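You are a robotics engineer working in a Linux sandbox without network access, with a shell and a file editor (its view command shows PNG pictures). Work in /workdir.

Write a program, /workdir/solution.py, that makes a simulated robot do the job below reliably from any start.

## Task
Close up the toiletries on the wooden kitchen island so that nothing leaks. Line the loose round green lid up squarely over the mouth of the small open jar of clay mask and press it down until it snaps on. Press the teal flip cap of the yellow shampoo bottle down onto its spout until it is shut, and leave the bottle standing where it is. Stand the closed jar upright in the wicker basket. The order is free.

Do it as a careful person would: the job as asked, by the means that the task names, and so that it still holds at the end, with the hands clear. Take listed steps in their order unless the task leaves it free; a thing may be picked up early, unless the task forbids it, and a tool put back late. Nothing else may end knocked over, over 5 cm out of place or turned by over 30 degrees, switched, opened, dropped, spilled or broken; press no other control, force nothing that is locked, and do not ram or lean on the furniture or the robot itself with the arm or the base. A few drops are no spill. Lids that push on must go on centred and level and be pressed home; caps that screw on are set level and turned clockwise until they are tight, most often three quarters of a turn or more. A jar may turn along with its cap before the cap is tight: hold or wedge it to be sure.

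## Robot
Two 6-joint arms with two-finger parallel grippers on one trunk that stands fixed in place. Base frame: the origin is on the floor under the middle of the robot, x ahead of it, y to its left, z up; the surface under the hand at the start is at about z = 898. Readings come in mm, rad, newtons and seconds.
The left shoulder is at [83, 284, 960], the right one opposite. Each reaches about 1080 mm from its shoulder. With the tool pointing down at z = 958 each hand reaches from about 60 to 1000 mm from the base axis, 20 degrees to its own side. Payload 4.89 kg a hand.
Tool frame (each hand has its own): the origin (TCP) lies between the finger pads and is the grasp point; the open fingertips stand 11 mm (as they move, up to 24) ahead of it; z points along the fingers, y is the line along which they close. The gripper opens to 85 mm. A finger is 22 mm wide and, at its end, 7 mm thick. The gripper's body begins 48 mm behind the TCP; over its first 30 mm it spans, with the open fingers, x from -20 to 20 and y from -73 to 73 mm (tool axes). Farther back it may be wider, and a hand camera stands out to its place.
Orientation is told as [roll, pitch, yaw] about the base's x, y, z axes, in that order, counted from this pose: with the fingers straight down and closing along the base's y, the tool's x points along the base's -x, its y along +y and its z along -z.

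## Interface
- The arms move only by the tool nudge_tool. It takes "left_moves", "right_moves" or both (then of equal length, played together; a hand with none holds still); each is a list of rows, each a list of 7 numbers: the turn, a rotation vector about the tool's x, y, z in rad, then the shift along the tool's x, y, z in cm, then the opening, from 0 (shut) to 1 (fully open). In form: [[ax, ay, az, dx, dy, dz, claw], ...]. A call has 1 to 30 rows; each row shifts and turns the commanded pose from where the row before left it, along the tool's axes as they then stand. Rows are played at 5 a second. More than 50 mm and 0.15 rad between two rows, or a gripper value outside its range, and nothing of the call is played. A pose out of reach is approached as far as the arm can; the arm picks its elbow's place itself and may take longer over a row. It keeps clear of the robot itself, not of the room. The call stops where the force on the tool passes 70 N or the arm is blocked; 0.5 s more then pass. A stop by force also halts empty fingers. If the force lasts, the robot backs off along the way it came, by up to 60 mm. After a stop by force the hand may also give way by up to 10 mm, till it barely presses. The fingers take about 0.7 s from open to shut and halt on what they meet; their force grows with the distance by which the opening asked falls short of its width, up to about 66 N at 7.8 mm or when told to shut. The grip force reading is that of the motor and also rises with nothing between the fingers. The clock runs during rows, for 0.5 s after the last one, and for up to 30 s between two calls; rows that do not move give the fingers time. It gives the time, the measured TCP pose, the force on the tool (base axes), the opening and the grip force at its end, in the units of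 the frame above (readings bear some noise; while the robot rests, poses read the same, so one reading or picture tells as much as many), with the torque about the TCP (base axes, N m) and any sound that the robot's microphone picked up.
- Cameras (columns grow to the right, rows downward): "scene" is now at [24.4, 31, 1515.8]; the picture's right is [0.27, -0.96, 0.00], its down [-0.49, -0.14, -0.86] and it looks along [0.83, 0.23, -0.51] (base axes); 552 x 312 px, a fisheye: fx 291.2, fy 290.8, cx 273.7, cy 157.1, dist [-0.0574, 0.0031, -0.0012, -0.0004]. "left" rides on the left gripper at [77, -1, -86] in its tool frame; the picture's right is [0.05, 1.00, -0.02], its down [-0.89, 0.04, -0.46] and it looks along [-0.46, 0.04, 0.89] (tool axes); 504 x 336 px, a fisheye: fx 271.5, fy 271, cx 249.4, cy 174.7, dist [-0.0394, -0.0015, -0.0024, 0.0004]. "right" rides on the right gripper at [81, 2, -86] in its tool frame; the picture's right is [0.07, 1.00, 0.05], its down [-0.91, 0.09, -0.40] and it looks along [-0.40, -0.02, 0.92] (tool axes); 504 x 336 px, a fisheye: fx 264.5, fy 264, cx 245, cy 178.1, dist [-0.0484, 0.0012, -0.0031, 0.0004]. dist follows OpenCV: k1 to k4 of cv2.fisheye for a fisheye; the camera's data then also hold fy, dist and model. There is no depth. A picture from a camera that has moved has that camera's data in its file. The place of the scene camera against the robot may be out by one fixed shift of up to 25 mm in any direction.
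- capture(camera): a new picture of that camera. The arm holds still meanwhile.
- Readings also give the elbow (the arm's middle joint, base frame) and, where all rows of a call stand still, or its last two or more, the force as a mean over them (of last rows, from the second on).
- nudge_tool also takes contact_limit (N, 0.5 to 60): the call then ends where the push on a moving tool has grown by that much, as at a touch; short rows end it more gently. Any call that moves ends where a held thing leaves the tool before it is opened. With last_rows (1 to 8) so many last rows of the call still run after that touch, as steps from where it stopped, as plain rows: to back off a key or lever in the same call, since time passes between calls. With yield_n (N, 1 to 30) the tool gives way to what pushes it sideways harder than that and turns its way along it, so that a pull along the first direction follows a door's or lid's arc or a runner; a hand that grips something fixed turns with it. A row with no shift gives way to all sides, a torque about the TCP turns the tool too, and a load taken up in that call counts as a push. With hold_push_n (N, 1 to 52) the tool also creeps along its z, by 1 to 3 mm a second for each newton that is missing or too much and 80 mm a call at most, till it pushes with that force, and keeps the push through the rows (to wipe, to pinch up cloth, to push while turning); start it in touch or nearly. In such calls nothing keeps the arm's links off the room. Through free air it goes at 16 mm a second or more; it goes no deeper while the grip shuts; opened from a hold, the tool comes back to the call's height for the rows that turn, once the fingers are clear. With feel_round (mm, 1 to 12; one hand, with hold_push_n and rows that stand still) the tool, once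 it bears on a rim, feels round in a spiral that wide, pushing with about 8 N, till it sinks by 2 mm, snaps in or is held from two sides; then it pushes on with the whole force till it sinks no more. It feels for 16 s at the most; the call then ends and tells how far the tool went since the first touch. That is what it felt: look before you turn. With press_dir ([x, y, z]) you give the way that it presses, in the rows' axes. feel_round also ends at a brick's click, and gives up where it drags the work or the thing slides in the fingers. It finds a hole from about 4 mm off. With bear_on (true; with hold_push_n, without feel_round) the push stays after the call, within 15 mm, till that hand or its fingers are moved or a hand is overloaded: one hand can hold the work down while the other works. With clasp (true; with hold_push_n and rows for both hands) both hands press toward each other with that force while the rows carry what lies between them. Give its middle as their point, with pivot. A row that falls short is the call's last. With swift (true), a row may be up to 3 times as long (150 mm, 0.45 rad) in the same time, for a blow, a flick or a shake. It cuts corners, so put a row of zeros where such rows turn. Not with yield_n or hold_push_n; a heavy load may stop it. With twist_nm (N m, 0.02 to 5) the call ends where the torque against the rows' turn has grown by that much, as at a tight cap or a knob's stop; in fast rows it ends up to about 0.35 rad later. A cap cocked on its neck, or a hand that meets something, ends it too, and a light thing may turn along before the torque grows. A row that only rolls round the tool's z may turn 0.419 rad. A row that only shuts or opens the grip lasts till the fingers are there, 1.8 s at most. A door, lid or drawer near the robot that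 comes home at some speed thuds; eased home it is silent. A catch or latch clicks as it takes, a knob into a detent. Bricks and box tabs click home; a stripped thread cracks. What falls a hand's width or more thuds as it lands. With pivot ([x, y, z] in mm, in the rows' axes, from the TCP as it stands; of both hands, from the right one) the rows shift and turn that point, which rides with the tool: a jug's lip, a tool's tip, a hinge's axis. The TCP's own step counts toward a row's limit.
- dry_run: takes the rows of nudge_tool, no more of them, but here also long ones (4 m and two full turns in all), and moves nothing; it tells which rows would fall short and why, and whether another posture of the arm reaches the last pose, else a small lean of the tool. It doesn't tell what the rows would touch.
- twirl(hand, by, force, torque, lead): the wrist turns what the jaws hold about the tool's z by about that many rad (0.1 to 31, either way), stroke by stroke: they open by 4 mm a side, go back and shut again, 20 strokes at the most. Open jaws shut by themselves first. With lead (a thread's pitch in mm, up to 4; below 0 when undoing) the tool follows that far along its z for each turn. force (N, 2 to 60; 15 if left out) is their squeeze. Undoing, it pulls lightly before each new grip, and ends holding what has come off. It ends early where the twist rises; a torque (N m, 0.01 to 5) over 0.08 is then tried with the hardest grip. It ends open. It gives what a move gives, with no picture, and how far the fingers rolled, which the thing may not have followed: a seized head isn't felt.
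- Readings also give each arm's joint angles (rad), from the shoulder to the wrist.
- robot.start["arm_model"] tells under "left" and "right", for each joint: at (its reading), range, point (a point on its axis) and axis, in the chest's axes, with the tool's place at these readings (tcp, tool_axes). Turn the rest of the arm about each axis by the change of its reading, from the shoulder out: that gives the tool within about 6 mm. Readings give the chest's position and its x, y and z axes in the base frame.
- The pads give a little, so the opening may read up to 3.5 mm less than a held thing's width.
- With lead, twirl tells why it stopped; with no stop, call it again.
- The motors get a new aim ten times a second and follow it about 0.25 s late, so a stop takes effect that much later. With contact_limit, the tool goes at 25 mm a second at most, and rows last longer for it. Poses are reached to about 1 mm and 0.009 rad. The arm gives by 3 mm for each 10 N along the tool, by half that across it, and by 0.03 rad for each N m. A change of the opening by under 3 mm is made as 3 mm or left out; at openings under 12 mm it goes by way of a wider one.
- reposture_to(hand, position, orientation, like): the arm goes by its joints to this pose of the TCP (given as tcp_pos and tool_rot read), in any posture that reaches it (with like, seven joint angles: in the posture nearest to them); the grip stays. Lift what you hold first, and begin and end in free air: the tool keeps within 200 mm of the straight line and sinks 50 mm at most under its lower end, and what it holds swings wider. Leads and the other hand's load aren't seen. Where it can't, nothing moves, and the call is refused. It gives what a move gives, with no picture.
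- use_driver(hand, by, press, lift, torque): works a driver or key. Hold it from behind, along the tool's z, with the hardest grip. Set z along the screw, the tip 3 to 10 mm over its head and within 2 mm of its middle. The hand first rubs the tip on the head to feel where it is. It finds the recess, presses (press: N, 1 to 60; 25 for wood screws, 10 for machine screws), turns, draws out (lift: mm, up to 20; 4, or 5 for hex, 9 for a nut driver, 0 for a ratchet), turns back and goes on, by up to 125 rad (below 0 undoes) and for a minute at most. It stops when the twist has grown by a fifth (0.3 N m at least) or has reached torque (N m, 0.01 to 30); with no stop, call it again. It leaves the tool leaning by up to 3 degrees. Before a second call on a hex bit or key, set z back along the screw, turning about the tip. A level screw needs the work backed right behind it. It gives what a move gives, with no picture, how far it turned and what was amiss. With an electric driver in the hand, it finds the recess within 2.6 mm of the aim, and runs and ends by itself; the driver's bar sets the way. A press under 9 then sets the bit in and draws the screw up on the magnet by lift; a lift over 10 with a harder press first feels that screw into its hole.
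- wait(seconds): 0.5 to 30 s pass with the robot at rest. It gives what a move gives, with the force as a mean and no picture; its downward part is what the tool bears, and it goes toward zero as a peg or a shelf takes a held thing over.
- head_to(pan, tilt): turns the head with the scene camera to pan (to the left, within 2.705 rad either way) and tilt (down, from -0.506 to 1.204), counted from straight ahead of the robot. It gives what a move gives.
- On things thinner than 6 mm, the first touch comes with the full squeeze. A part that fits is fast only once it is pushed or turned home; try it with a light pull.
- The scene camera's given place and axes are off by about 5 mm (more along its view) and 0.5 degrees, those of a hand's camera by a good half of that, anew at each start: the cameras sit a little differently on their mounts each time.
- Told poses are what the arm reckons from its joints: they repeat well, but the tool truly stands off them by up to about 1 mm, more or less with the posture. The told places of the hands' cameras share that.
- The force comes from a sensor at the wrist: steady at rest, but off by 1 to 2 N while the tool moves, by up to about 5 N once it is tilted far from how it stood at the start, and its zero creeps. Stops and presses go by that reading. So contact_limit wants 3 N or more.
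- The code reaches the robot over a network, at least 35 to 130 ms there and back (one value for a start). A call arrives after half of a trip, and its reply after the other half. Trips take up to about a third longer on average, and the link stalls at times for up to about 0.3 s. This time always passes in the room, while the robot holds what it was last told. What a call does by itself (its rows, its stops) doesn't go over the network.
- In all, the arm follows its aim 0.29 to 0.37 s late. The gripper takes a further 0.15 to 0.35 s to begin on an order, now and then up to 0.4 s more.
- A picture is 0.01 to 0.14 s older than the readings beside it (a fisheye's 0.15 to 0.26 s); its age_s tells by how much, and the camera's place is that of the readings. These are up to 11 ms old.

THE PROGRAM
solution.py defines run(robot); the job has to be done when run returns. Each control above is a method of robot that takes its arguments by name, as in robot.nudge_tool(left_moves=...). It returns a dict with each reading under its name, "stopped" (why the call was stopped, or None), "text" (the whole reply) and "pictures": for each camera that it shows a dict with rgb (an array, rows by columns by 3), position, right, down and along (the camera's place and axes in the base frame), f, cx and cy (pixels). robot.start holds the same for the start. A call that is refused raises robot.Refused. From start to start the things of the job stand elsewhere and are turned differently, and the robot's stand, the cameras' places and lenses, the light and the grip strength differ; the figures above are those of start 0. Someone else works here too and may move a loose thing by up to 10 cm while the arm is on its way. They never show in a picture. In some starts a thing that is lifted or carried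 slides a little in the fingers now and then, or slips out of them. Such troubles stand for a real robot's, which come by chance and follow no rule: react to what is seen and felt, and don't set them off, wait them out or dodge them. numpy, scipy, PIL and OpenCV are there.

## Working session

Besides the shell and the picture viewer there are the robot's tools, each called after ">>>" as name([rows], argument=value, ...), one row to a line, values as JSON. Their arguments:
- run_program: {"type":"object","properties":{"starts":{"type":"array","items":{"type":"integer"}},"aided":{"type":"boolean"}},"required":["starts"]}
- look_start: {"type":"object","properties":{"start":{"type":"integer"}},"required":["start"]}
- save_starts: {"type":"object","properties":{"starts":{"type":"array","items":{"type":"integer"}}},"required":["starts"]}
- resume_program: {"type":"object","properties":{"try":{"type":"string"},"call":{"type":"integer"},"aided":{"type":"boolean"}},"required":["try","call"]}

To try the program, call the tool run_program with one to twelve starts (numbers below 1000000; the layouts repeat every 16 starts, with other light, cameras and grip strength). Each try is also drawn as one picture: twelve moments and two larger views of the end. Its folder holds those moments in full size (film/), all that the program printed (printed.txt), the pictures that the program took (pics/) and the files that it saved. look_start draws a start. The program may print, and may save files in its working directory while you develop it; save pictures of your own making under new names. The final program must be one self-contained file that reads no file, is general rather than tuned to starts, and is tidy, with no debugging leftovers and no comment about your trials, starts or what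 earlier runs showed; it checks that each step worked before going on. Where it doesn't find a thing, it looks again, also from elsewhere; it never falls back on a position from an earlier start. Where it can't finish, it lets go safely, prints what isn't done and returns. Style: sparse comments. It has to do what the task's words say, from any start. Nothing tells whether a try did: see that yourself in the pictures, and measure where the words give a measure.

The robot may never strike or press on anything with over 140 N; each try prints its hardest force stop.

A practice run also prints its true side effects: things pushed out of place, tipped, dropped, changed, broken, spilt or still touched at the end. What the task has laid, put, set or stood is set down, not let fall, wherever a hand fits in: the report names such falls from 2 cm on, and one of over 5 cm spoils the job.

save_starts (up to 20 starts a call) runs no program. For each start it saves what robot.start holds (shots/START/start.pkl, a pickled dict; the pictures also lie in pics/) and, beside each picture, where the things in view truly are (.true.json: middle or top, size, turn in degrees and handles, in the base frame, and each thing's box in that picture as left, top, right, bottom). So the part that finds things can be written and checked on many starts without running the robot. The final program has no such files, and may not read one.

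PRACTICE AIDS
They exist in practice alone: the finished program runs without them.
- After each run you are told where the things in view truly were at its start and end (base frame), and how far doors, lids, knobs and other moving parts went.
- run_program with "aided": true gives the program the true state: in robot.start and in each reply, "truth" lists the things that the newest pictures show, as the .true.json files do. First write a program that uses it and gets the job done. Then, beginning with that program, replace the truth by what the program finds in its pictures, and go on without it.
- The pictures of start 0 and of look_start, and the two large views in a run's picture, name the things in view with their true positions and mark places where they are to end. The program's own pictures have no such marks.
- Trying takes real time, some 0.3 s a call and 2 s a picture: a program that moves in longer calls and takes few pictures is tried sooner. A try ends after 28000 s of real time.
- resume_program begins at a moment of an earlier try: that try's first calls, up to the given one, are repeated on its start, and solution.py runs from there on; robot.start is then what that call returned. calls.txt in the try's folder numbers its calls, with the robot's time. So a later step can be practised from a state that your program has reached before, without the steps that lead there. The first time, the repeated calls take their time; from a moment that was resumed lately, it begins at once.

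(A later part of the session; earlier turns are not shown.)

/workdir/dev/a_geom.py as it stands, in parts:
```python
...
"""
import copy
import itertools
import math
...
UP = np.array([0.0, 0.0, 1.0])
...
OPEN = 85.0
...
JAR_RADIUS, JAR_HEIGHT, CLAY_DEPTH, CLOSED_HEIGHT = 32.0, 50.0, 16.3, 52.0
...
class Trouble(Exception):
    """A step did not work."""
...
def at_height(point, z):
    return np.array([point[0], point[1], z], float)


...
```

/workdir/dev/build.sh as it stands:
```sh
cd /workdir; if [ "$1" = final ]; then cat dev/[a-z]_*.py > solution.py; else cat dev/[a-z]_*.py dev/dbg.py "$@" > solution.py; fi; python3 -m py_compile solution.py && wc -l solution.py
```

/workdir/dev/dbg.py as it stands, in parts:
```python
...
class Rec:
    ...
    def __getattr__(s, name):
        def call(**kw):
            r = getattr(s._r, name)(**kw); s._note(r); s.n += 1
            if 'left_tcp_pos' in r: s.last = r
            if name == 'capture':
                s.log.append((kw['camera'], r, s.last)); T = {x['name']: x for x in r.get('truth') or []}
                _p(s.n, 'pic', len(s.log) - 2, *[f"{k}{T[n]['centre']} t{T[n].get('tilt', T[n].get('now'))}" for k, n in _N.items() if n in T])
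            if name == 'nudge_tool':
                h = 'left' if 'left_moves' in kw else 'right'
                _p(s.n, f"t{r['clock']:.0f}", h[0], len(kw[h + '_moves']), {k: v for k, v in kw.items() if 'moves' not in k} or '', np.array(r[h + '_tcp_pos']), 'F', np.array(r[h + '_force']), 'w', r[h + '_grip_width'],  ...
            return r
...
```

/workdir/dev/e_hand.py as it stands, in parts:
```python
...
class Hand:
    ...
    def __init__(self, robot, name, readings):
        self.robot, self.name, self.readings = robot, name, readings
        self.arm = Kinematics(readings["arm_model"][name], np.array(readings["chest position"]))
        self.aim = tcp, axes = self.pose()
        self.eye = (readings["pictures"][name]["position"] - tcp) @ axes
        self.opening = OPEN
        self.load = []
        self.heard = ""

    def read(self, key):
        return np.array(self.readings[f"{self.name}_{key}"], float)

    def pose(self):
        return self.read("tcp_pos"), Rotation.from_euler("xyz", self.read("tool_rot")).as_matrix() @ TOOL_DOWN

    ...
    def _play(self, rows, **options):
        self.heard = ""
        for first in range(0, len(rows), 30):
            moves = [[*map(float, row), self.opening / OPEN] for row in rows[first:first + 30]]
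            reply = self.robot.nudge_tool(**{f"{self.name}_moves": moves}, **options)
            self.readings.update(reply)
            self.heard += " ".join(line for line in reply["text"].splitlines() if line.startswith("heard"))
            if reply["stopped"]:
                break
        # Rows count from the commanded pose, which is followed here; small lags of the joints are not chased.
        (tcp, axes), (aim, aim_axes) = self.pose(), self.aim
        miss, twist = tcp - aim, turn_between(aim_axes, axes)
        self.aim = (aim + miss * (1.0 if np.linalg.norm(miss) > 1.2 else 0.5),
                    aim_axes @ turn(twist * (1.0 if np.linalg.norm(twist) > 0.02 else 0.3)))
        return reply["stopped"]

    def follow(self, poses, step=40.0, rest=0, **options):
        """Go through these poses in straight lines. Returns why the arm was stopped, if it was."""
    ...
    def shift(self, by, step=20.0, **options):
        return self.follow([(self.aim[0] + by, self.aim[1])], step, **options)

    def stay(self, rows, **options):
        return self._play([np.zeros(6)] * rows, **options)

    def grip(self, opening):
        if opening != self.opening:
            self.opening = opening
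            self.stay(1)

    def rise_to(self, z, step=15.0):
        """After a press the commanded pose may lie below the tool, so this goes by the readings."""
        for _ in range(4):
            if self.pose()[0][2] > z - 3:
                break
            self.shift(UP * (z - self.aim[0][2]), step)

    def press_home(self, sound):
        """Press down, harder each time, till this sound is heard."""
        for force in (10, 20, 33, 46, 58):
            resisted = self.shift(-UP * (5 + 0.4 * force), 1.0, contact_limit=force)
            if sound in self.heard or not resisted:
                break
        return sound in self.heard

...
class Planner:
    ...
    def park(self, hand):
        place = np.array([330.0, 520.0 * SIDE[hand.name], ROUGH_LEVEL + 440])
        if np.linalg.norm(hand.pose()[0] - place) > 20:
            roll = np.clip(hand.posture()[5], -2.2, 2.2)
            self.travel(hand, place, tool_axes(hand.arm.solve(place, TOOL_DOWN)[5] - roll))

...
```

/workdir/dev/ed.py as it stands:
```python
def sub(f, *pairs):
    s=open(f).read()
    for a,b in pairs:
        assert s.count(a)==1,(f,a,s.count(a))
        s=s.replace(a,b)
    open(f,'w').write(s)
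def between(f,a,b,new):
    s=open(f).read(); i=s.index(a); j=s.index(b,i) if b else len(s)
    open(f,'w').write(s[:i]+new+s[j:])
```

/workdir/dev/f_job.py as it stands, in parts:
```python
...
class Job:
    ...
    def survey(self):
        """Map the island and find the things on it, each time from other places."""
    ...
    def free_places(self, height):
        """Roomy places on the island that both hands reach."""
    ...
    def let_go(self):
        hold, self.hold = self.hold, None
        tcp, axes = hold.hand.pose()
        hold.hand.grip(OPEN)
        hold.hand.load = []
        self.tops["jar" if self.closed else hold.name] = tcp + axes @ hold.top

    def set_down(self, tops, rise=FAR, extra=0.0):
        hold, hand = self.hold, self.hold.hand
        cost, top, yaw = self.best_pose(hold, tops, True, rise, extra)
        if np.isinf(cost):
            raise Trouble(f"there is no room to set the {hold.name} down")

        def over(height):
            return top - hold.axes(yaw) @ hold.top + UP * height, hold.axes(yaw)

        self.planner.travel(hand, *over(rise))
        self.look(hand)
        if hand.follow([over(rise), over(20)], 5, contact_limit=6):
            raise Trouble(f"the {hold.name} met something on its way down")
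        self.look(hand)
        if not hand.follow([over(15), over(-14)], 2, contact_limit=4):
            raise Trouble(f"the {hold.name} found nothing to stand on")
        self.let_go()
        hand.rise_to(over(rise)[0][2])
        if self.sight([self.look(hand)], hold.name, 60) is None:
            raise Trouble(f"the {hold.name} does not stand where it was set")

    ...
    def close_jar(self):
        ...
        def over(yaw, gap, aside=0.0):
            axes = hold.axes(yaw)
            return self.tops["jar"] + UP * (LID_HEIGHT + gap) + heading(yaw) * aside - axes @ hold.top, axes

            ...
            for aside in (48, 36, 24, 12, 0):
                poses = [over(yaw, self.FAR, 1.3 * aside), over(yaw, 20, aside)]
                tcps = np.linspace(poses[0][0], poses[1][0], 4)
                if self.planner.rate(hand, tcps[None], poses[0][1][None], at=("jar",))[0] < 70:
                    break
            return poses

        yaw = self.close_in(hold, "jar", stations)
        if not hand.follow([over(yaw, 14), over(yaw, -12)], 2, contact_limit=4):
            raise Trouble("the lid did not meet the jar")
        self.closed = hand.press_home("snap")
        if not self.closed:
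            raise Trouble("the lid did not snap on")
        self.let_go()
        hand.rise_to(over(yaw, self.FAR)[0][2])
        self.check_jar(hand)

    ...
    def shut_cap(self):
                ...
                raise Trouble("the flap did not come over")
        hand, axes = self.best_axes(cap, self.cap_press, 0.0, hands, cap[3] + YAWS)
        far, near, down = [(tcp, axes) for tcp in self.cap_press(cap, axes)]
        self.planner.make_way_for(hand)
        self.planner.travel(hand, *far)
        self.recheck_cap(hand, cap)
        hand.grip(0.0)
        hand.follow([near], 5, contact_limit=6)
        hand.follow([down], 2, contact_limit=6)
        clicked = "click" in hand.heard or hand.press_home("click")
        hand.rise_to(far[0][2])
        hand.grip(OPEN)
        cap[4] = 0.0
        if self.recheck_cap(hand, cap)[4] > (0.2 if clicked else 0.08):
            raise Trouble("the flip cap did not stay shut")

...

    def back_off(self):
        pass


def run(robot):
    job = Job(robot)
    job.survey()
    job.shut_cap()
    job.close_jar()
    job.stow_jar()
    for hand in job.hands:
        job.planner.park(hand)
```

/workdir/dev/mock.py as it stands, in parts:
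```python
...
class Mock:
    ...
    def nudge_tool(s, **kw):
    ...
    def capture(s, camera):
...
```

View /workdir/runs/010_start6/film.png

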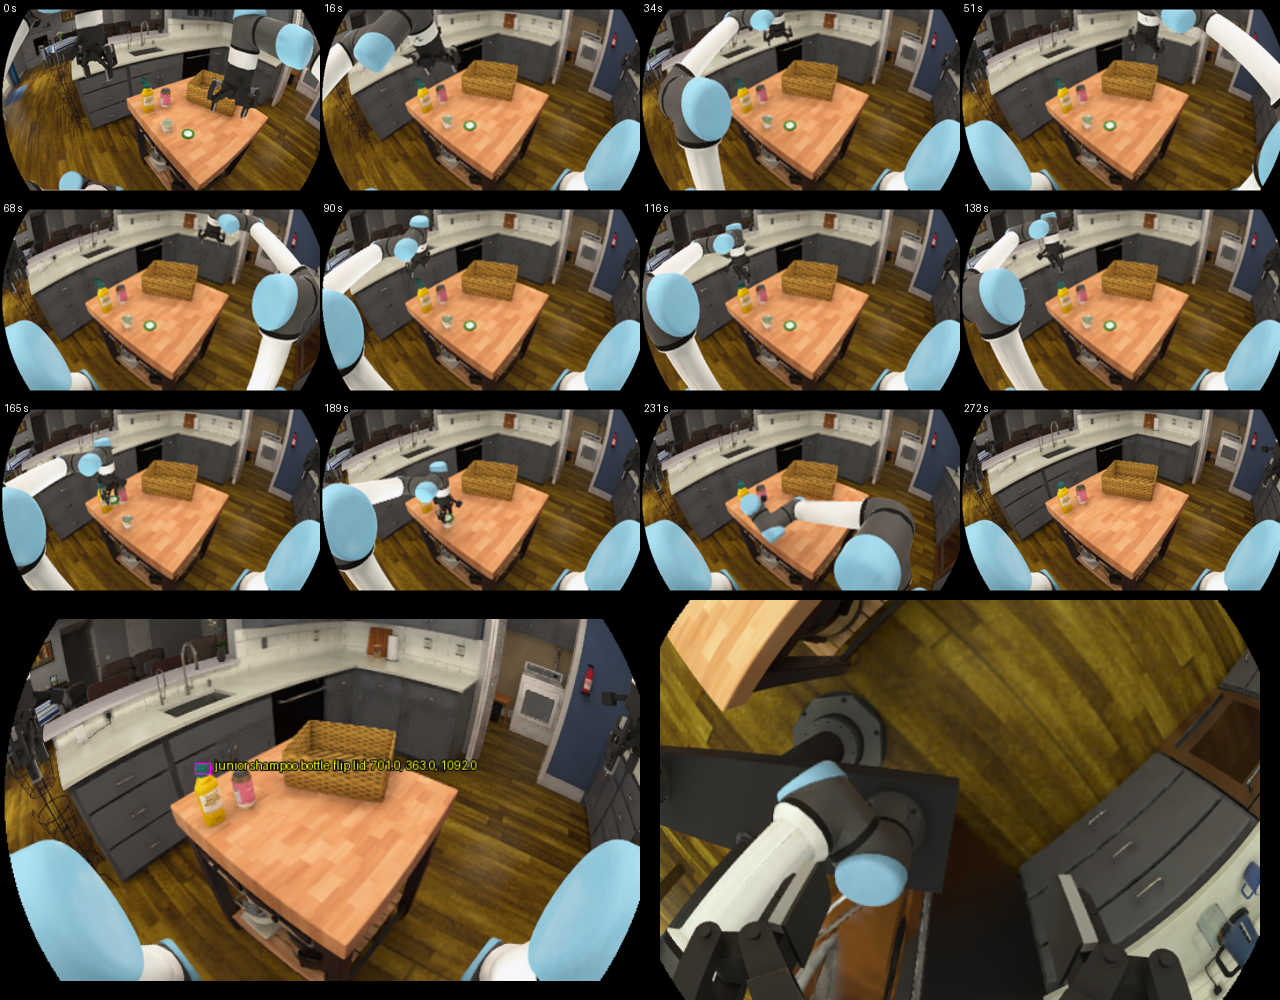

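```bash
cd /workdir && sed -n '/>> take None/,/close_jar/p' runs/010_start11/trace.txt | head -20 | cut -c1-150; cat > solution.py <<'E'
import numpy as np, math
from scipy.spatial.transform import Rotation
np.set_printoptions(precision=1, suppress=True)
def run(robot):
    r = robot.start
    def go(d, step=2, **k):
        nonlocal r
        R = Rotation.from_euler('xyz', r['left_tool_rot']).as_matrix() @ np.diag([-1., 1, -1]); d = np.array(d, float)
        n = max(1, math.ceil(np.linalg.norm(d) / step))
        r = robot.nudge_tool(left_moves=[[0, 0, 0, *map(float, d @ R / n / 10), 0]] * n, **k); return np.array(r['left_tcp_pos'])
    c = np.array([585.2, 202.8, 962]); p = np.array(r['left_tcp_pos']); aim = p.copy()
    def to(o):
        nonlocal p, aim
        go([0, 0, 962 - p[2]], 5); d = c + [*o, 0] - aim; d[2] = 0; aim = aim + d; go(d, 5)
        p = go([0, 0, -12], 1.5, contact_limit=4); return p - c
    for o in [(0, y) for y in (-1.5, -1, -.5, 0, .5, 1, 1.5, 2)] + [(x, .3) for x in (-2, -1.5, -1, -.5, .5, 1, 1.5, 2)]:
        print(o, to(o), r['left_force'], r['left_ft_torque'])
    for o in [(0, -2), (2.5, 0), (-2.5, 2)]:
        print(o, to(o))
        p = go([0, 0, 0], hold_push_n=8, feel_round=4); aim = p.copy()
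        print('  ', p - c, r['clock'], r['left_force'], [l for l in r['text'].splitlines() if l.split(':')[0] not in r or l.startswith('stopped')], r.get('heard'))
        print('  ', [(t['name'], t['centre'], t['tilt']) for t in robot.capture(camera='left')['truth'] if t['name'] in ('lid', 'clay mask jar')])
        p = go([0, 0, 6], 3)
E
```

```text
  >> take None cpu 0.5
101 t164 l 12  [ 593.5  257.7 1074.5] F [ 0.1  0.3 -0.4] w 70.5 
103 pic 27 lid[594.0, 257.0, 1061.0] t1 jar[535.0, 273.0, 917.0] t0 bot[656.0, 384.0, 990.0] t0 flap[656.0, 384.0, 1092.0] t-0.0
  >> look (array([-0.2, -0. ,  9.7]), array([  0.3,  -0.1, -57.3]), array([ 593.6,  257.5, 1064.7])) cpu 0.0
  >> sight (1.0, {'jar': array([535.1, 273. , 943.3])}, {'lid': 0.993, 'jar': 1.0}) cpu 0.0
104 t169 l 19 {'contact_limit': 8} [581.7 260.7 981.4] F [0.7 1.5 0.2] w 70.5 
106 pic 28 lid[582.0, 260.0, 968.0] t1 jar[535.0, 273.0, 917.0] t0 bot[656.0, 384.0, 990.0] t0 flap[656.0, 384.0, 1092.0] t-0.0
  >> look (array([-0.3, -0. ,  9.9]), array([  0.4,  -0.2, -57.3]), array([581.9, 260.6, 971.6])) cpu 0.0
  >> sight (0.2, {'jar': array([535.2, 273.1, 941.7])}, {'lid': 0.993, 'jar': 1.0}) cpu 0.0
  >> sight (0.2, {'jar': array([535.3, 273. , 941. ])}, {'lid': 0.993, 'jar': 1.006}) cpu 0.0
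107 t177 l 30 {'contact_limit': 4} [536.5 272.6 964.1] F [0.3 0.8 0.5] w 70.5 
108 t179 l 8 {'contact_limit': 4} [536.2 272.7 959.3] F [0.4 0.8 0.7] w 70.5 ["stopped in row 5 (left hand): the force on the tool changed by as much 
109 t180 l 9 {'contact_limit': 10} [536.3 272.7 959.3] F [0.6 0.4 0.7] w 70.5 ["stopped in row 6 (left hand): the force on the tool changed by as much
110 t183 l 13 {'contact_limit': 20} [536.7 272.4 957.6] F [1.2 0.3 0.7] w 70.5 ["stopped in row 11 (left hand): the force on the tool changed by as mu
111 t188 l 19 {'contact_limit': 33} [536.6 272.3 953.6] F [1.  0.8 1.2] w 70.5 ["stopped in row 19 (left hand): the force on the tool changed by as mu
112 t189 l 1  [535.7 272.4 953.2] F [ 1.2  0.5 -0.3] w 85.3 
113 t191 l 8  [ 535.7  272.7 1072.2] F [ 0.5  0.9 -0.9] w 85.3 
115 pic 29 lid[537.0, 272.0, 941.0] t0 jar[537.0, 272.0, 917.0] t0 bot[656.0, 384.0, 990.0] t0 flap[656.0, 384.0, 1092.0] t-0.0
  >> close_jar None cpu 1.1
  >> take None cpu 0.4
```

>>> resume_program(try="010_start6", call=106, aided=true)

```text
start 6: the program ran to its end; ended at 308 s after 66 calls; force stops 0; side effects: cream jar/cap is still touched; picture: runs/011_start6/film.png
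truly, at the start (base frame, mm): clay mask jar middle [585.0, 203.0, 916.0], turned 109.0 degrees; junior shampoo bottle flip lid middle [726.0, 396.0, 1095.0], turned to 148.3 degrees (shut 0.0, open 150.0); lid middle [580.0, 83.0, 897.0], turned -33.0 degrees
truly, at the end (base frame, mm): clay mask jar middle [579.0, 208.0, 916.0], turned 106.0 degrees; lid middle [579.0, 208.0, 943.0], turned -19.0 degrees; junior shampoo bottle middle [701.0, 364.0, 989.0], turned -38.0 degrees; peach soda can middle [792.0, 279.0, 953.0], turned 9.0 degrees; right island basket middle [586.0, 53.0, 688.0], slid to 0.0 (shut 0.0, open 240.0); left island basket middle [766.0, 283.0, 688.0], slid to 0.0 (shut 0.0, open 240.0)
truly, parts that move: junior shampoo bottle flip lid turns from 0 (shut) to 150 (open) degrees: 148.3 at the start, -0 to 148.3 on the way, -0 at the end; left island basket slides from 0 (shut) to 240 (open) mm: 0 at the start, 0 to 0 on the way, 0 at the end; right island basket slides from 0 (shut) to 240 (open) mm: 0 at the start, 0 to 0 on the way, 0 at the end
(0, -1.5) [ 0.1 -1.8 -3. ] [-0.1, -0.4, 0.7] [0.04, -0.04, 0.0]
(0, -1) [-0.1 -0.8 -3.2] [-0.1, -0.5, 0.7] [0.06, -0.02, 0.0]
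(0, -0.5) [-0.1 -0.7 -3.2] [-0.1, -0.3, 1.3] [0.06, 0.05, 0.01]
(0, 0) [ 0.  -0.6 -3.3] [-0.2, -0.1, 0.6] [0.0, -0.03, 0.02]
(0, 0.5) [-0.1  0.4 -3.2] [-0.5, -0.3, 0.9] [0.03, -0.06, 0.01]
(0, 1) [ 0.   0.4 -3.2] [0.1, 0.0, 0.8] [-0.01, 0.03, 0.01]
(0, 1.5) [ 0.1  1.4 -3.4] [0.0, -0.3, 0.6] [0.01, 0.01, 0.0]
(0, 2) [ 0.5  2.1 -3.2] [-0.1, -0.2, 0.4] [0.02, -0.02, 0.0]
(-2, 0.3) [-1.5  0.2 -3.2] [0.6, -0.5, -0.3] [0.03, 0.06, -0.01]
(-1.5, 0.3) [-1.2  0.2 -7.6] [0.3, 0.0, 0.7] [0.01, 0.03, 0.0]
(-1, 0.3) [-1.   0.1 -7.5] [-0.6, -0.4, 1.2] [0.08, -0.08, 0.0]
(-0.5, 0.3) [-0.4  0.2 -7.5] [-0.3, -1.0, 0.9] [0.14, -0.02, 0.01]
(0.5, 0.3) [ 0.7  0.3 -3.3] [0.0, -0.7, 0.3] [0.09, 0.01, 0.0]
(1, 0.3) [ 0.5  0.2 -3.4] [-0.4, -0.2, 0.6] [0.04, -0.02, 0.0]
(1.5, 0.3) [ 1.5  0.4 -3.3] [-0.2, -0.3, 0.9] [0.04, 0.03, 0.02]
(2, 0.3) [ 1.6  0.4 -3. ] [0.0, -0.4, 0.1] [0.03, 0.01, 0.02]
(0, -2) [ 0.  -2.2 -3.2]
   [ 2.   3.1 -7.7] 261.2 [-3.9, 1.1, 7.0] [] None
   [('clay mask jar', [587.0, 207.0, 916.0], 0), ('lid', [588.0, 207.0, 941.0], 0)]
(2.5, 0) [ 3.6 -0.3 -3.1]
   [-3.8 -1.2 -7.8] 283.7 [0.8, -4.7, 8.1] [] None
   [('clay mask jar', [582.0, 202.0, 916.0], 0), ('lid', [582.0, 202.0, 941.0], 0)]
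(-2.5, 2) [-2.9  3.2 -3.3]
   [-6.1  3.8 -7.8] 306.2 [-1.9, -3.8, 7.4] [] None
   [('clay mask jar', [579.0, 207.0, 916.0], 0), ('lid', [580.0, 207.0, 941.0], 0)]
```

```bash
cd /workdir && python3 - <<'E'
exec(open('/workdir/dev/ed.py').read())
sub('dev/f_job.py',("""        if not hand.follow([over(yaw, 14), over(yaw, -12)], 2, contact_limit=4):
            raise Trouble("the lid did not meet the jar")
        self.closed = hand.press_home("snap")
        if not self.closed:
            raise Trouble("the lid did not snap on")
""","""        hand.follow([over(yaw, 16), over(yaw, 5)], 4, contact_limit=5)
        hand.true_up(over(yaw, 5)[0])
        hand.heard = ""
        if not hand.shift(-UP * 17, 1.5, contact_limit=4):
            raise Trouble("the lid did not meet the jar")
        for width in (3, 6):
            if hand.pose()[0][2] > over(yaw, -3.3)[0][2] and "snap" not in hand.heard:
                hand.stay(1, hold_push_n=8, feel_round=width, press_dir=(-hand.aim[1][2]).tolist())
        self.closed = hand.press_home("snap")
        if not self.closed:
            raise Trouble("the lid did not snap on")
"""),
("""        hand.follow([down], 2, contact_limit=6)
        clicked = "click" in hand.heard or hand.press_home("click")
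""","""        hand.heard = ""
        hand.follow([down], 2, contact_limit=6)
        clicked = hand.press_home("click")
"""),
("def set_down(self, tops, rise=FAR, extra=0.0):","def set_down(self, tops, rise=FAR, extra=0.0):"))
between('dev/f_job.py','    def back_off',None,'''    def back_off(self):
        """Lift the hands clear and set down whatever is still held."""
        if self.hold and self.hold.hand.width() < JAR_RADIUS:
            self.hold.hand.load, self.hold = [], None
        for hand in self.hands:
            if not len(hand.load) and hand.width() > 5:
                hand.grip(OPEN)
            z = hand.pose()[0][2]
            if z < self.level + 300:
                hand.rise_to(max(z + 50, self.level + 170))
        if self.hold:
            with contextlib.suppress(Trouble):
                self.set_down(self.free_places(self.hold.height))
        if self.hold:
            hand = self.hold.hand
            z = hand.pose()[0][2]
            hand.shift(UP * (self.level - z), 4, contact_limit=4)
            self.let_go()
            hand.rise_to(z)


def run(robot):
    job = Job(robot)
    steps = {"shut the flip cap": job.shut_cap, "snap the lid on the jar": job.close_jar,
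             "stand the closed jar in the basket": job.stow_jar}
    failures, lost = dict.fromkeys(steps, 0), True
    while True:
        ready = [name for name, step in steps.items() if failures[name] < 5 and (job.closed or step != job.stow_jar)]
        if not ready:
            break
        try:
            if lost:
                job.survey()
            steps[ready[0]]()
            lost = False
            del steps[ready[0]]
        except (Trouble, robot.Refused) as trouble:
            print(f"Trouble in trying to {ready[0]}: {trouble}")
            failures[ready[0]] += 1
            lost = True
            job.back_off()
    for hand in job.hands:
        with contextlib.suppress(Trouble):
            job.planner.park(hand)
    print("Not done: " + "; ".join(steps) if steps else "Done.")
''')
sub('dev/e_hand.py',("""        self.heard = ""
        for first""","        for first"),
("""            self.heard += " ".join(line for line in reply["text"].splitlines() if line.startswith("heard"))
""","""            self.heard += "".join(line for line in reply["text"].splitlines() if line.startswith("heard"))
"""),
("""            resisted = self.shift(-UP * (5 + 0.4 * force), 1.0, contact_limit=force)
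            if sound in self.heard or not resisted:
                break
""","""            if sound in self.heard or not self.shift(-UP * (6 + 0.4 * force), 1.0, contact_limit=force):
                break
"""),
("till this sound is heard","till this sound has been heard"),
("    def press_home(","""    def true_up(self, tcp):
        \"\"\"Work off the small level miss that is left after a move.\"\"\"
        for _ in range(4):
            miss = at_height(tcp - self.pose()[0], 0)
            if np.linalg.norm(miss) < 0.35:
                break
            self.shift(0.7 * miss)

    def press_home("""))
sub('dev/a_geom.py',("import copy\n","import contextlib\nimport copy\n"))
sub('dev/dbg.py',("[l[:170] for l in r['text'].splitlines() if l.split(':')[0] not in r or l.startswith('stopped')] or '')",
"{k: v for k, v in r.items() if k not in s.start and k not in ('stopped', 'text') and 'mean' not in k} or '', (r['stopped'] or '').replace('the force on the tool changed by as much as was asked', 'touch').split('; the commanded')[0])"))
E
sh dev/build.sh
cat > dev/sumy.py <<'E'
import sys, glob, re, pickle, os
import numpy as np
for d in sorted([d for a in sys.argv[1:] for d in glob.glob(f'/workdir/runs/{int(a):03d}_start*')], key=lambda d: int(d.split('start')[1])):
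    if not os.path.exists(d + '/trace.txt'): continue
    t = open(d + '/trace.txt').read()
    holds = re.findall(r"best_hold (\S+ \S+ \S+|None)", t)
    print(d[14:], 't', re.findall(r' t(\d+) [lr] ', t)[-1], 'feel', t.count("'feel_round'"), 'snap@', re.findall(r"limit': (\d+)}.*snap", t), 'click@', re.findall(r"limit': (\d+)}.*click", t),
          'seek', t.count('>> seek'), 'moved', [x for x in re.findall(r"sight \((\S+),", t) if x == 'None' or float(x) > 6], re.sub(r"[(),']", '', '|'.join(holds[1::2])), re.findall(r"best_axes \('(\w)\w+', array\(\[.*?,.*?, *(\S+) *\]", t),
          sorted(set(re.findall(r"'heard': (.*?)}", t))), re.findall(r'!! (?:shut_cap|close_jar|stow_jar|survey) (.*)', t))
E
```

```text
1362 solution.py
```

>>> run_program(starts=[0,17,18,19,20,21,23,24,25,26,28,29], aided=true)

```text
start 0: the program ran to its end; ended at 247 s after 140 calls; force stops 0; side effects: none; picture: runs/012_start0/film.png
truly, at the start (base frame, mm): clay mask jar middle [736.0, 425.0, 922.0], turned -27.0 degrees; junior shampoo bottle flip lid middle [875.0, 423.0, 1112.0], turned to 110.0 degrees (shut 0.0, open 150.0); lid middle [540.0, 51.0, 903.0], turned -35.0 degrees
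truly, at the end (base frame, mm): junior shampoo bottle flip lid middle [855.0, 398.0, 1098.0], turned to -0.0 degrees (shut 0.0, open 150.0)
truly, parts that move: junior shampoo bottle flip lid turns from 0 (shut) to 150 (open) degrees: 110 at the start, -0 to 110 on the way, -0 at the end; right island basket slides from 0 (shut) to 240 (open) mm: 0 at the start, 0 to 0 on the way, 0 at the end; left island basket slides from 0 (shut) to 240 (open) mm: 0 at the start, 0 to 0 on the way, 0 at the end
Done.

start 17: the program ran to its end; ended at 278 s after 146 calls; force stops 0; side effects: none; picture: runs/012_start17/film.png
truly, at the start (base frame, mm): clay mask jar middle [581.0, -213.0, 931.0], turned 61.0 degrees; junior shampoo bottle flip lid middle [910.0, 16.0, 1116.0], turned to 129.9 degrees (shut 0.0, open 150.0); cart basket top [842.0, -405.0, 912.0], turned -148.0 degrees; black beans can middle [689.0, -118.0, 962.0], turned -48.0 degrees; lid middle [567.0, -104.0, 911.0], turned -49.0 degrees
truly, at the end (base frame, mm): clay mask jar middle [824.0, -393.0, 937.0], turned 46.0 degrees; junior shampoo bottle flip lid middle [883.0, -9.0, 1107.0], turned to -0.0 degrees (shut 0.0, open 150.0); cart basket top [842.0, -405.0, 912.0], turned -148.0 degrees
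truly, parts that move: junior shampoo bottle flip lid turns from 0 (shut) to 150 (open) degrees: 129.9 at the start, -0 to 129.9 on the way, -0 at the end; left island basket slides from 0 (shut) to 240 (open) mm: 0 at the start, 0 to 0 on the way, 0 at the end; right island basket slides from 0 (shut) to 240 (open) mm: 0 at the start, 0 to 0 on the way, 0 at the end
Done.

start 18: the program ran to its end; ended at 244 s after 143 calls; force stops 0; side effects: none; picture: runs/012_start18/film.png
truly, at the start (base frame, mm): clay mask jar middle [720.0, 40.0, 932.0], turned 52.0 degrees; junior shampoo bottle flip lid middle [965.0, 239.0, 1122.0], turned to 106.6 degrees (shut 0.0, open 150.0); cart basket top [930.0, -261.0, 913.0], turned -142.0 degrees; lid middle [584.0, -41.0, 912.0], turned -46.0 degrees
truly, at the end (base frame, mm): clay mask jar middle [871.0, -248.0, 938.0], turned -8.0 degrees; junior shampoo bottle flip lid middle [942.0, 219.0, 1109.0], turned to 5.2 degrees (shut 0.0, open 150.0)
truly, parts that move: junior shampoo bottle flip lid turns from 0 (shut) to 150 (open) degrees: 106.6 at the start, 3.8 to 106.6 on the way, 5.2 at the end; right island basket slides from 0 (shut) to 240 (open) mm: 0 at the start, 0 to 0 on the way, 0 at the end; left island basket slides from 0 (shut) to 240 (open) mm: 0 at the start, 0 to 0 on the way, 0 at the end
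Done.

start 19: the program ran to its end; ended at 255 s after 143 calls; force stops 0; side effects: none; picture: runs/012_start19/film.png
truly, at the start (base frame, mm): clay mask jar middle [815.0, 282.0, 919.0], turned 177.0 degrees; junior shampoo bottle flip lid middle [968.0, 288.0, 1104.0], turned to 129.7 degrees (shut 0.0, open 150.0); cart basket top [1006.0, -247.0, 900.0], turned -138.0 degrees
truly, at the end (base frame, mm): clay mask jar middle [967.0, -176.0, 925.0], turned 177.0 degrees; junior shampoo bottle flip lid middle [941.0, 263.0, 1097.0], turned to 5.2 degrees (shut 0.0, open 150.0)
truly, parts that move: junior shampoo bottle flip lid turns from 0 (shut) to 150 (open) degrees: 129.7 at the start, 4.1 to 129.7 on the way, 5.2 at the end; right island basket slides from 0 (shut) to 240 (open) mm: 0 at the start, 0 to 0 on the way, 0 at the end; left island basket slides from 0 (shut) to 240 (open) mm: 0 at the start, 0 to 0 on the way, 0 at the end
Done.

start 20: the program ran to its end; ended at 573 s after 381 calls; force stops 0; side effects: shampoo bottle tipped; shampoo bottle was pushed out of place; picture: runs/012_start20/film.png
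truly, at the start (base frame, mm): clay mask jar middle [653.0, -119.0, 917.0], turned -74.0 degrees; junior shampoo bottle flip lid middle [856.0, 63.0, 1101.0], turned to 131.2 degrees (shut 0.0, open 150.0); cart basket top [912.0, -259.0, 899.0], turned 120.0 degrees; lid middle [530.0, -87.0, 897.0], turned -46.0 degrees; spaghetti box middle [676.0, 113.0, 1023.0], turned -115.0 degrees
truly, at the end (base frame, mm): clay mask jar middle [849.0, -272.0, 923.0], turned -104.0 degrees; junior shampoo bottle flip lid middle [720.0, -43.0, 955.0], turned to 149.1 degrees (shut 0.0, open 150.0); cart basket top [912.0, -259.0, 899.0], turned 120.0 degrees
truly, parts that move: junior shampoo bottle flip lid turns from 0 (shut) to 150 (open) degrees: 131.2 at the start, 131.2 to 149.1 on the way, 149.1 at the end; left island basket slides from 0 (shut) to 240 (open) mm: 0 at the start, 0 to 0 on the way, 0 at the end; right island basket slides from 0 (shut) to 240 (open) mm: 0 at the start, 0 to 0 on the way, 0 at the end
Trouble in trying to shut the flip cap: the shampoo bottle is no longer where it was
Trouble in trying to shut the flip cap: the flip cap is not in sight
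Trouble in trying to shut the flip cap: the flip cap is not in sight
Trouble in trying to shut the flip cap: the flip cap is not in sight
Trouble in trying to shut the flip cap: the flip cap is not in sight
Not done: shut the flip cap

start 21: the program ran to its end; ended at 787 s after 480 calls; force stops 0; side effects: none; picture: runs/012_start21/film.png
truly, at the start (base frame, mm): clay mask jar middle [710.0, 116.0, 921.0], turned 6.0 degrees; junior shampoo bottle flip lid middle [912.0, 59.0, 1101.0], turned to 146.3 degrees (shut 0.0, open 150.0); cart basket top [802.0, -231.0, 903.0], turned -141.0 degrees; lid middle [558.0, -60.0, 902.0], turned -45.0 degrees
truly, at the end (base frame, mm): clay mask jar middle [710.0, 116.0, 921.0], turned 6.0 degrees; junior shampoo bottle flip lid middle [882.0, 32.0, 1099.0], turned to 5.2 degrees (shut 0.0, open 150.0); cart basket top [802.0, -231.0, 903.0], turned -141.0 degrees
truly, parts that move: junior shampoo bottle flip lid turns from 0 (shut) to 150 (open) degrees: 146.3 at the start, 3.4 to 146.3 on the way, 5.2 at the end; left island basket slides from 0 (shut) to 240 (open) mm: 0 at the start, 0 to 0 on the way, 0 at the end; right island basket slides from 0 (shut) to 240 (open) mm: 0 at the start, 0 to 0 on the way, 0 at the end
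Trouble in trying to snap the lid on the jar: the lid did not snap on
Trouble in trying to snap the lid on the jar: the lid did not snap on
Trouble in trying to snap the lid on the jar: the lid did not snap on
Trouble in trying to snap the lid on the jar: the lid did not snap on
Trouble in trying to snap the lid on the jar: the lid did not snap on
Not done: snap the lid on the jar; stand the closed jar in the basket

start 23: the program ran to its end; ended at 255 s after 143 calls; force stops 0; side effects: none; picture: runs/012_start23/film.png
truly, at the start (base frame, mm): clay mask jar middle [838.0, 124.0, 934.0], turned 86.0 degrees; junior shampoo bottle flip lid middle [924.0, 222.0, 1113.0], turned to 148.0 degrees (shut 0.0, open 150.0); lid middle [532.0, -78.0, 914.0], turned -45.0 degrees
truly, at the end (base frame, mm): clay mask jar middle [919.0, -296.0, 940.0], turned 56.0 degrees; junior shampoo bottle flip lid middle [894.0, 195.0, 1111.0], turned to 5.2 degrees (shut 0.0, open 150.0)
truly, parts that move: junior shampoo bottle flip lid turns from 0 (shut) to 150 (open) degrees: 148 at the start, 3.6 to 148 on the way, 5.2 at the end; right island basket slides from 0 (shut) to 240 (open) mm: 0 at the start, 0 to 0 on the way, 0 at the end; left island basket slides from 0 (shut) to 240 (open) mm: 0 at the start, 0 to 0 on the way, 0 at the end
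Done.

start 24: the program ran to its end; ended at 246 s after 141 calls; force stops 0; side effects: none; picture: runs/012_start24/film.png
truly, at the start (base frame, mm): clay mask jar middle [681.0, -222.0, 924.0], turned 177.0 degrees; junior shampoo bottle flip lid middle [875.0, -32.0, 1108.0], turned to 132.7 degrees (shut 0.0, open 150.0); cart basket top [866.0, -376.0, 905.0], turned -48.0 degrees; lid middle [535.0, -172.0, 904.0], turned -52.0 degrees
truly, at the end (base frame, mm): clay mask jar middle [848.0, -392.0, 930.0], turned 117.0 degrees; junior shampoo bottle flip lid middle [845.0, -55.0, 1100.0], turned to -0.0 degrees (shut 0.0, open 150.0)
truly, parts that move: junior shampoo bottle flip lid turns from 0 (shut) to 150 (open) degrees: 132.7 at the start, -0 to 132.7 on the way, -0 at the end; left island basket slides from 0 (shut) to 240 (open) mm: 0 at the start, 0 to 0 on the way, 0 at the end; right island basket slides from 0 (shut) to 240 (open) mm: 0 at the start, 0 to 0 on the way, 0 at the end
Done.

start 25: the program ran to its end; ended at 269 s after 145 calls; force stops 0; side effects: none; picture: runs/012_start25/film.png
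truly, at the start (base frame, mm): clay mask jar middle [685.0, 128.0, 932.0], turned -59.0 degrees; junior shampoo bottle flip lid middle [894.0, 74.0, 1118.0], turned to 124.3 degrees (shut 0.0, open 150.0); lid middle [559.0, -67.0, 912.0], turned -42.0 degrees; chili can middle [676.0, -64.0, 962.0], turned 45.0 degrees
truly, at the end (base frame, mm): clay mask jar middle [992.0, -201.0, 938.0], turned -93.0 degrees; junior shampoo bottle flip lid middle [869.0, 49.0, 1109.0], turned to 5.2 degrees (shut 0.0, open 150.0)
truly, parts that move: junior shampoo bottle flip lid turns from 0 (shut) to 150 (open) degrees: 124.3 at the start, 3.3 to 124.3 on the way, 5.2 at the end; left island basket slides from 0 (shut) to 240 (open) mm: 0 at the start, 0 to 0 on the way, 0 at the end; right island basket slides from 0 (shut) to 240 (open) mm: 0 at the start, 0 to 0 on the way, 0 at the end
Done.

start 26: the program ran to its end; ended at 261 s after 145 calls; force stops 0; side effects: none; picture: runs/012_start26/film.png
truly, at the start (base frame, mm): clay mask jar middle [624.0, -181.0, 921.0], turned 176.0 degrees; junior shampoo bottle flip lid middle [947.0, 61.0, 1112.0], turned to 103.3 degrees (shut 0.0, open 150.0); cart basket top [1020.0, -274.0, 902.0], turned 49.0 degrees; lid middle [602.0, -45.0, 901.0], turned -54.0 degrees
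truly, at the end (base frame, mm): clay mask jar middle [992.0, -225.0, 927.0], turned 131.0 degrees; junior shampoo bottle flip lid middle [925.0, 42.0, 1097.0], turned to -0.0 degrees (shut 0.0, open 150.0)
truly, parts that move: junior shampoo bottle flip lid turns from 0 (shut) to 150 (open) degrees: 103.3 at the start, -0 to 103.3 on the way, -0 at the end; left island basket slides from 0 (shut) to 240 (open) mm: 0 at the start, 0 to 0 on the way, 0 at the end; right island basket slides from 0 (shut) to 240 (open) mm: 0 at the start, 0 to 0 on the way, 0 at the end
Done.

start 28: the program ran to its end; ended at 273 s after 142 calls; force stops 0; side effects: none; picture: runs/012_start28/film.png
truly, at the start (base frame, mm): clay mask jar middle [600.0, 63.0, 928.0], turned -166.0 degrees; junior shampoo bottle flip lid middle [787.0, 264.0, 1118.0], turned to 105.8 degrees (shut 0.0, open 150.0); cart basket top [989.0, -55.0, 909.0], turned 123.0 degrees; lid middle [523.0, -13.0, 908.0], turned -40.0 degrees; brown sugar canister middle [655.0, -216.0, 988.0], turned -86.0 degrees
truly, at the end (base frame, mm): clay mask jar middle [944.0, -30.0, 933.0], turned -106.0 degrees; junior shampoo bottle flip lid middle [767.0, 241.0, 1103.0], turned to -0.0 degrees (shut 0.0, open 150.0)
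truly, parts that move: junior shampoo bottle flip lid turns from 0 (shut) to 150 (open) degrees: 105.8 at the start, -0 to 105.8 on the way, -0 at the end; left island basket slides from 0 (shut) to 240 (open) mm: 0 at the start, 0 to 0 on the way, 0 at the end; right island basket slides from 0 (shut) to 240 (open) mm: 0 at the start, 0 to 0 on the way, 0 at the end
Done.

start 29: the program ran to its end; ended at 708 s after 455 calls; force stops 0; side effects: none; picture: runs/012_start29/film.png
truly, at the start (base frame, mm): clay mask jar middle [723.0, -13.0, 925.0], turned -12.0 degrees; junior shampoo bottle flip lid middle [982.0, -46.0, 1107.0], turned to 139.2 degrees (shut 0.0, open 150.0); pineapple can middle [621.0, -246.0, 955.0], turned 84.0 degrees; lid middle [600.0, -121.0, 905.0], turned -47.0 degrees; sliced beets can middle [765.0, -163.0, 955.0], turned 106.0 degrees
truly, at the end (base frame, mm): clay mask jar middle [848.0, -440.0, 931.0], turned -162.0 degrees; junior shampoo bottle flip lid middle [982.0, -46.0, 1107.0], turned to 139.2 degrees (shut 0.0, open 150.0)
truly, parts that move: junior shampoo bottle flip lid turns from 0 (shut) to 150 (open) degrees: 139.2 at the start, 139.2 to 139.2 on the way, 139.2 at the end; left island basket slides from 0 (shut) to 240 (open) mm: 0 at the start, 0 to 0 on the way, 0 at the end; right island basket slides from 0 (shut) to 240 (open) mm: 0 at the start, 0 to 0 on the way, 0 at the end
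Trouble in trying to shut the flip cap: the shampoo bottle is no longer where it was
Trouble in trying to shut the flip cap: the shampoo bottle is no longer where it was
Trouble in trying to shut the flip cap: the shampoo bottle is no longer where it was
Trouble in trying to shut the flip cap: the shampoo bottle is no longer where it was
Trouble in trying to shut the flip cap: the shampoo bottle is no longer where it was
Not done: shut the flip cap
```

```bash
cd /workdir && python3 dev/sumy.py 12
```

```text
012_start0 t 247 feel 0 snap@ ['20'] click@ ['10'] seek 0 moved [] left lid 0.0|left jar -0.4 [('l', '-9.2'), ('l', '-9.8')] ['\'click\', \'stopped in row 9 (left hand)\': "the force on the tool changed by as much as was asked; the commanded pose now lies on the row\'s line, as far along as the tool got"', '\'snap\', \'stopped in row 13 (left hand)\': "the force on the tool changed by as much as was asked; the commanded pose now lies on the row\'s line, as far along as the tool got"'] []
012_start17 t 278 feel 0 snap@ ['46'] click@ ['10'] seek 0 moved [] left lid 0.0|right jar 0.0 [('l', '-7.'), ('l', '-8.3')] ['\'click\', \'stopped in row 10 (left hand)\': "the force on the tool changed by as much as was asked; the commanded pose now lies on the row\'s line, as far along as the tool got"', "'snap'"] []
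012_start18 t 244 feel 0 snap@ ['20'] click@ [] seek 0 moved [] left lid 0.0|right jar -0.2 [('l', '-7.'), ('l', '-8.3')] ['\'snap\', \'stopped in row 13 (left hand)\': "the force on the tool changed by as much as was asked; the commanded pose now lies on the row\'s line, as far along as the tool got"'] []
012_start19 t 255 feel 0 snap@ ['10'] click@ [] seek 0 moved [] left lid 0.0|right jar -0.8 [('l', '-7.'), ('l', '-8.3')] ['\'snap\', \'stopped in row 8 (left hand)\': "the force on the tool changed by as much as was asked; the commanded pose now lies on the row\'s line, as far along as the tool got"'] []
012_start20 t 572 feel 0 snap@ ['20'] click@ [] seek 0 moved [] right lid 0.0|right jar 0.0 [('l', '-8.3')] ['\'snap\', \'stopped in row 12 (right hand)\': "the force on the tool changed by as much as was asked; the commanded pose now lies on the row\'s line, as far along as the tool got"'] ['the shampoo bottle is no longer where it was', 'the flip cap is not in sight', 'the flip cap is not in sight', 'the flip cap is not in sight', 'the flip cap is not in sight']
012_start21 t 786 feel 0 snap@ [] click@ [] seek 0 moved [] left lid 0.0|left lid 0.0|left lid 0.0|left lid 0.0|left lid 0.0 [('l', '-8.3'), ('l', '-8.3')] [] ['the lid did not snap on', 'the lid did not snap on', 'the lid did not snap on', 'the lid did not snap on', 'the lid did not snap on']
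012_start23 t 255 feel 0 snap@ ['46'] click@ [] seek 0 moved [] left lid 0.0|right jar -0.6 [('l', '-8.3'), ('l', '-9.2')] ["'snap'"] []
012_start24 t 246 feel 0 snap@ ['20'] click@ ['10'] seek 0 moved [] right lid 0.0|right jar 0.0 [('l', '-7.'), ('l', '-8.3')] ['\'click\', \'stopped in row 9 (left hand)\': "the force on the tool changed by as much as was asked; the commanded pose now lies on the row\'s line, as far along as the tool got"', '\'snap\', \'stopped in row 13 (right hand)\': "the force on the tool changed by as much as was asked; the commanded pose now lies on the row\'s line, as far along as the tool got"'] []
012_start25 t 269 feel 1 snap@ ['20'] click@ [] seek 0 moved [] left lid 0.0|right jar -0.6 [('l', '-8.3'), ('l', '-8.3')] ['\'snap\', \'stopped in row 13 (left hand)\': "the force on the tool changed by as much as was asked; the commanded pose now lies on the row\'s line, as far along as the tool got"'] []
012_start26 t 261 feel 0 snap@ ['20'] click@ ['20'] seek 0 moved [] left lid 0.0|right jar -0.6 [('l', '-7.'), ('l', '-7.')] ["'click'", '\'snap\', \'stopped in row 14 (left hand)\': "the force on the tool changed by as much as was asked; the commanded pose now lies on the row\'s line, as far along as the tool got"'] []
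012_start28 t 272 feel 0 snap@ ['46'] click@ ['20'] seek 0 moved [] left lid 0.0|right jar -0.6 [('l', '-9.8'), ('l', '-10.')] ['\'click\', \'stopped in row 13 (left hand)\': "the force on the tool changed by as much as was asked; the commanded pose now lies on the row\'s line, as far along as the tool got"', '\'snap\', \'stopped in row 25 (left hand)\': "the force on the tool changed by as much as was asked; the commanded pose now lies on the row\'s line, as far along as the tool got"'] []
012_start29 t 708 feel 0 snap@ ['46'] click@ [] seek 0 moved [] right lid 0.0|right jar 0.0 [('l', '-3.6'), ('l', '-3.6'), ('l', '-3.6'), ('l', '-3.6'), ('l', '-3.6')] ['\'snap\', \'stopped in row 25 (right hand)\': "the force on the tool changed by as much as was asked; the commanded pose now lies on the row\'s line, as far along as the tool got"'] ['the shampoo bottle is no longer where it was', 'the shampoo bottle is no longer where it was', 'the shampoo bottle is no longer where it was', 'the shampoo bottle is no longer where it was', 'the shampoo bottle is no longer where it was']
```

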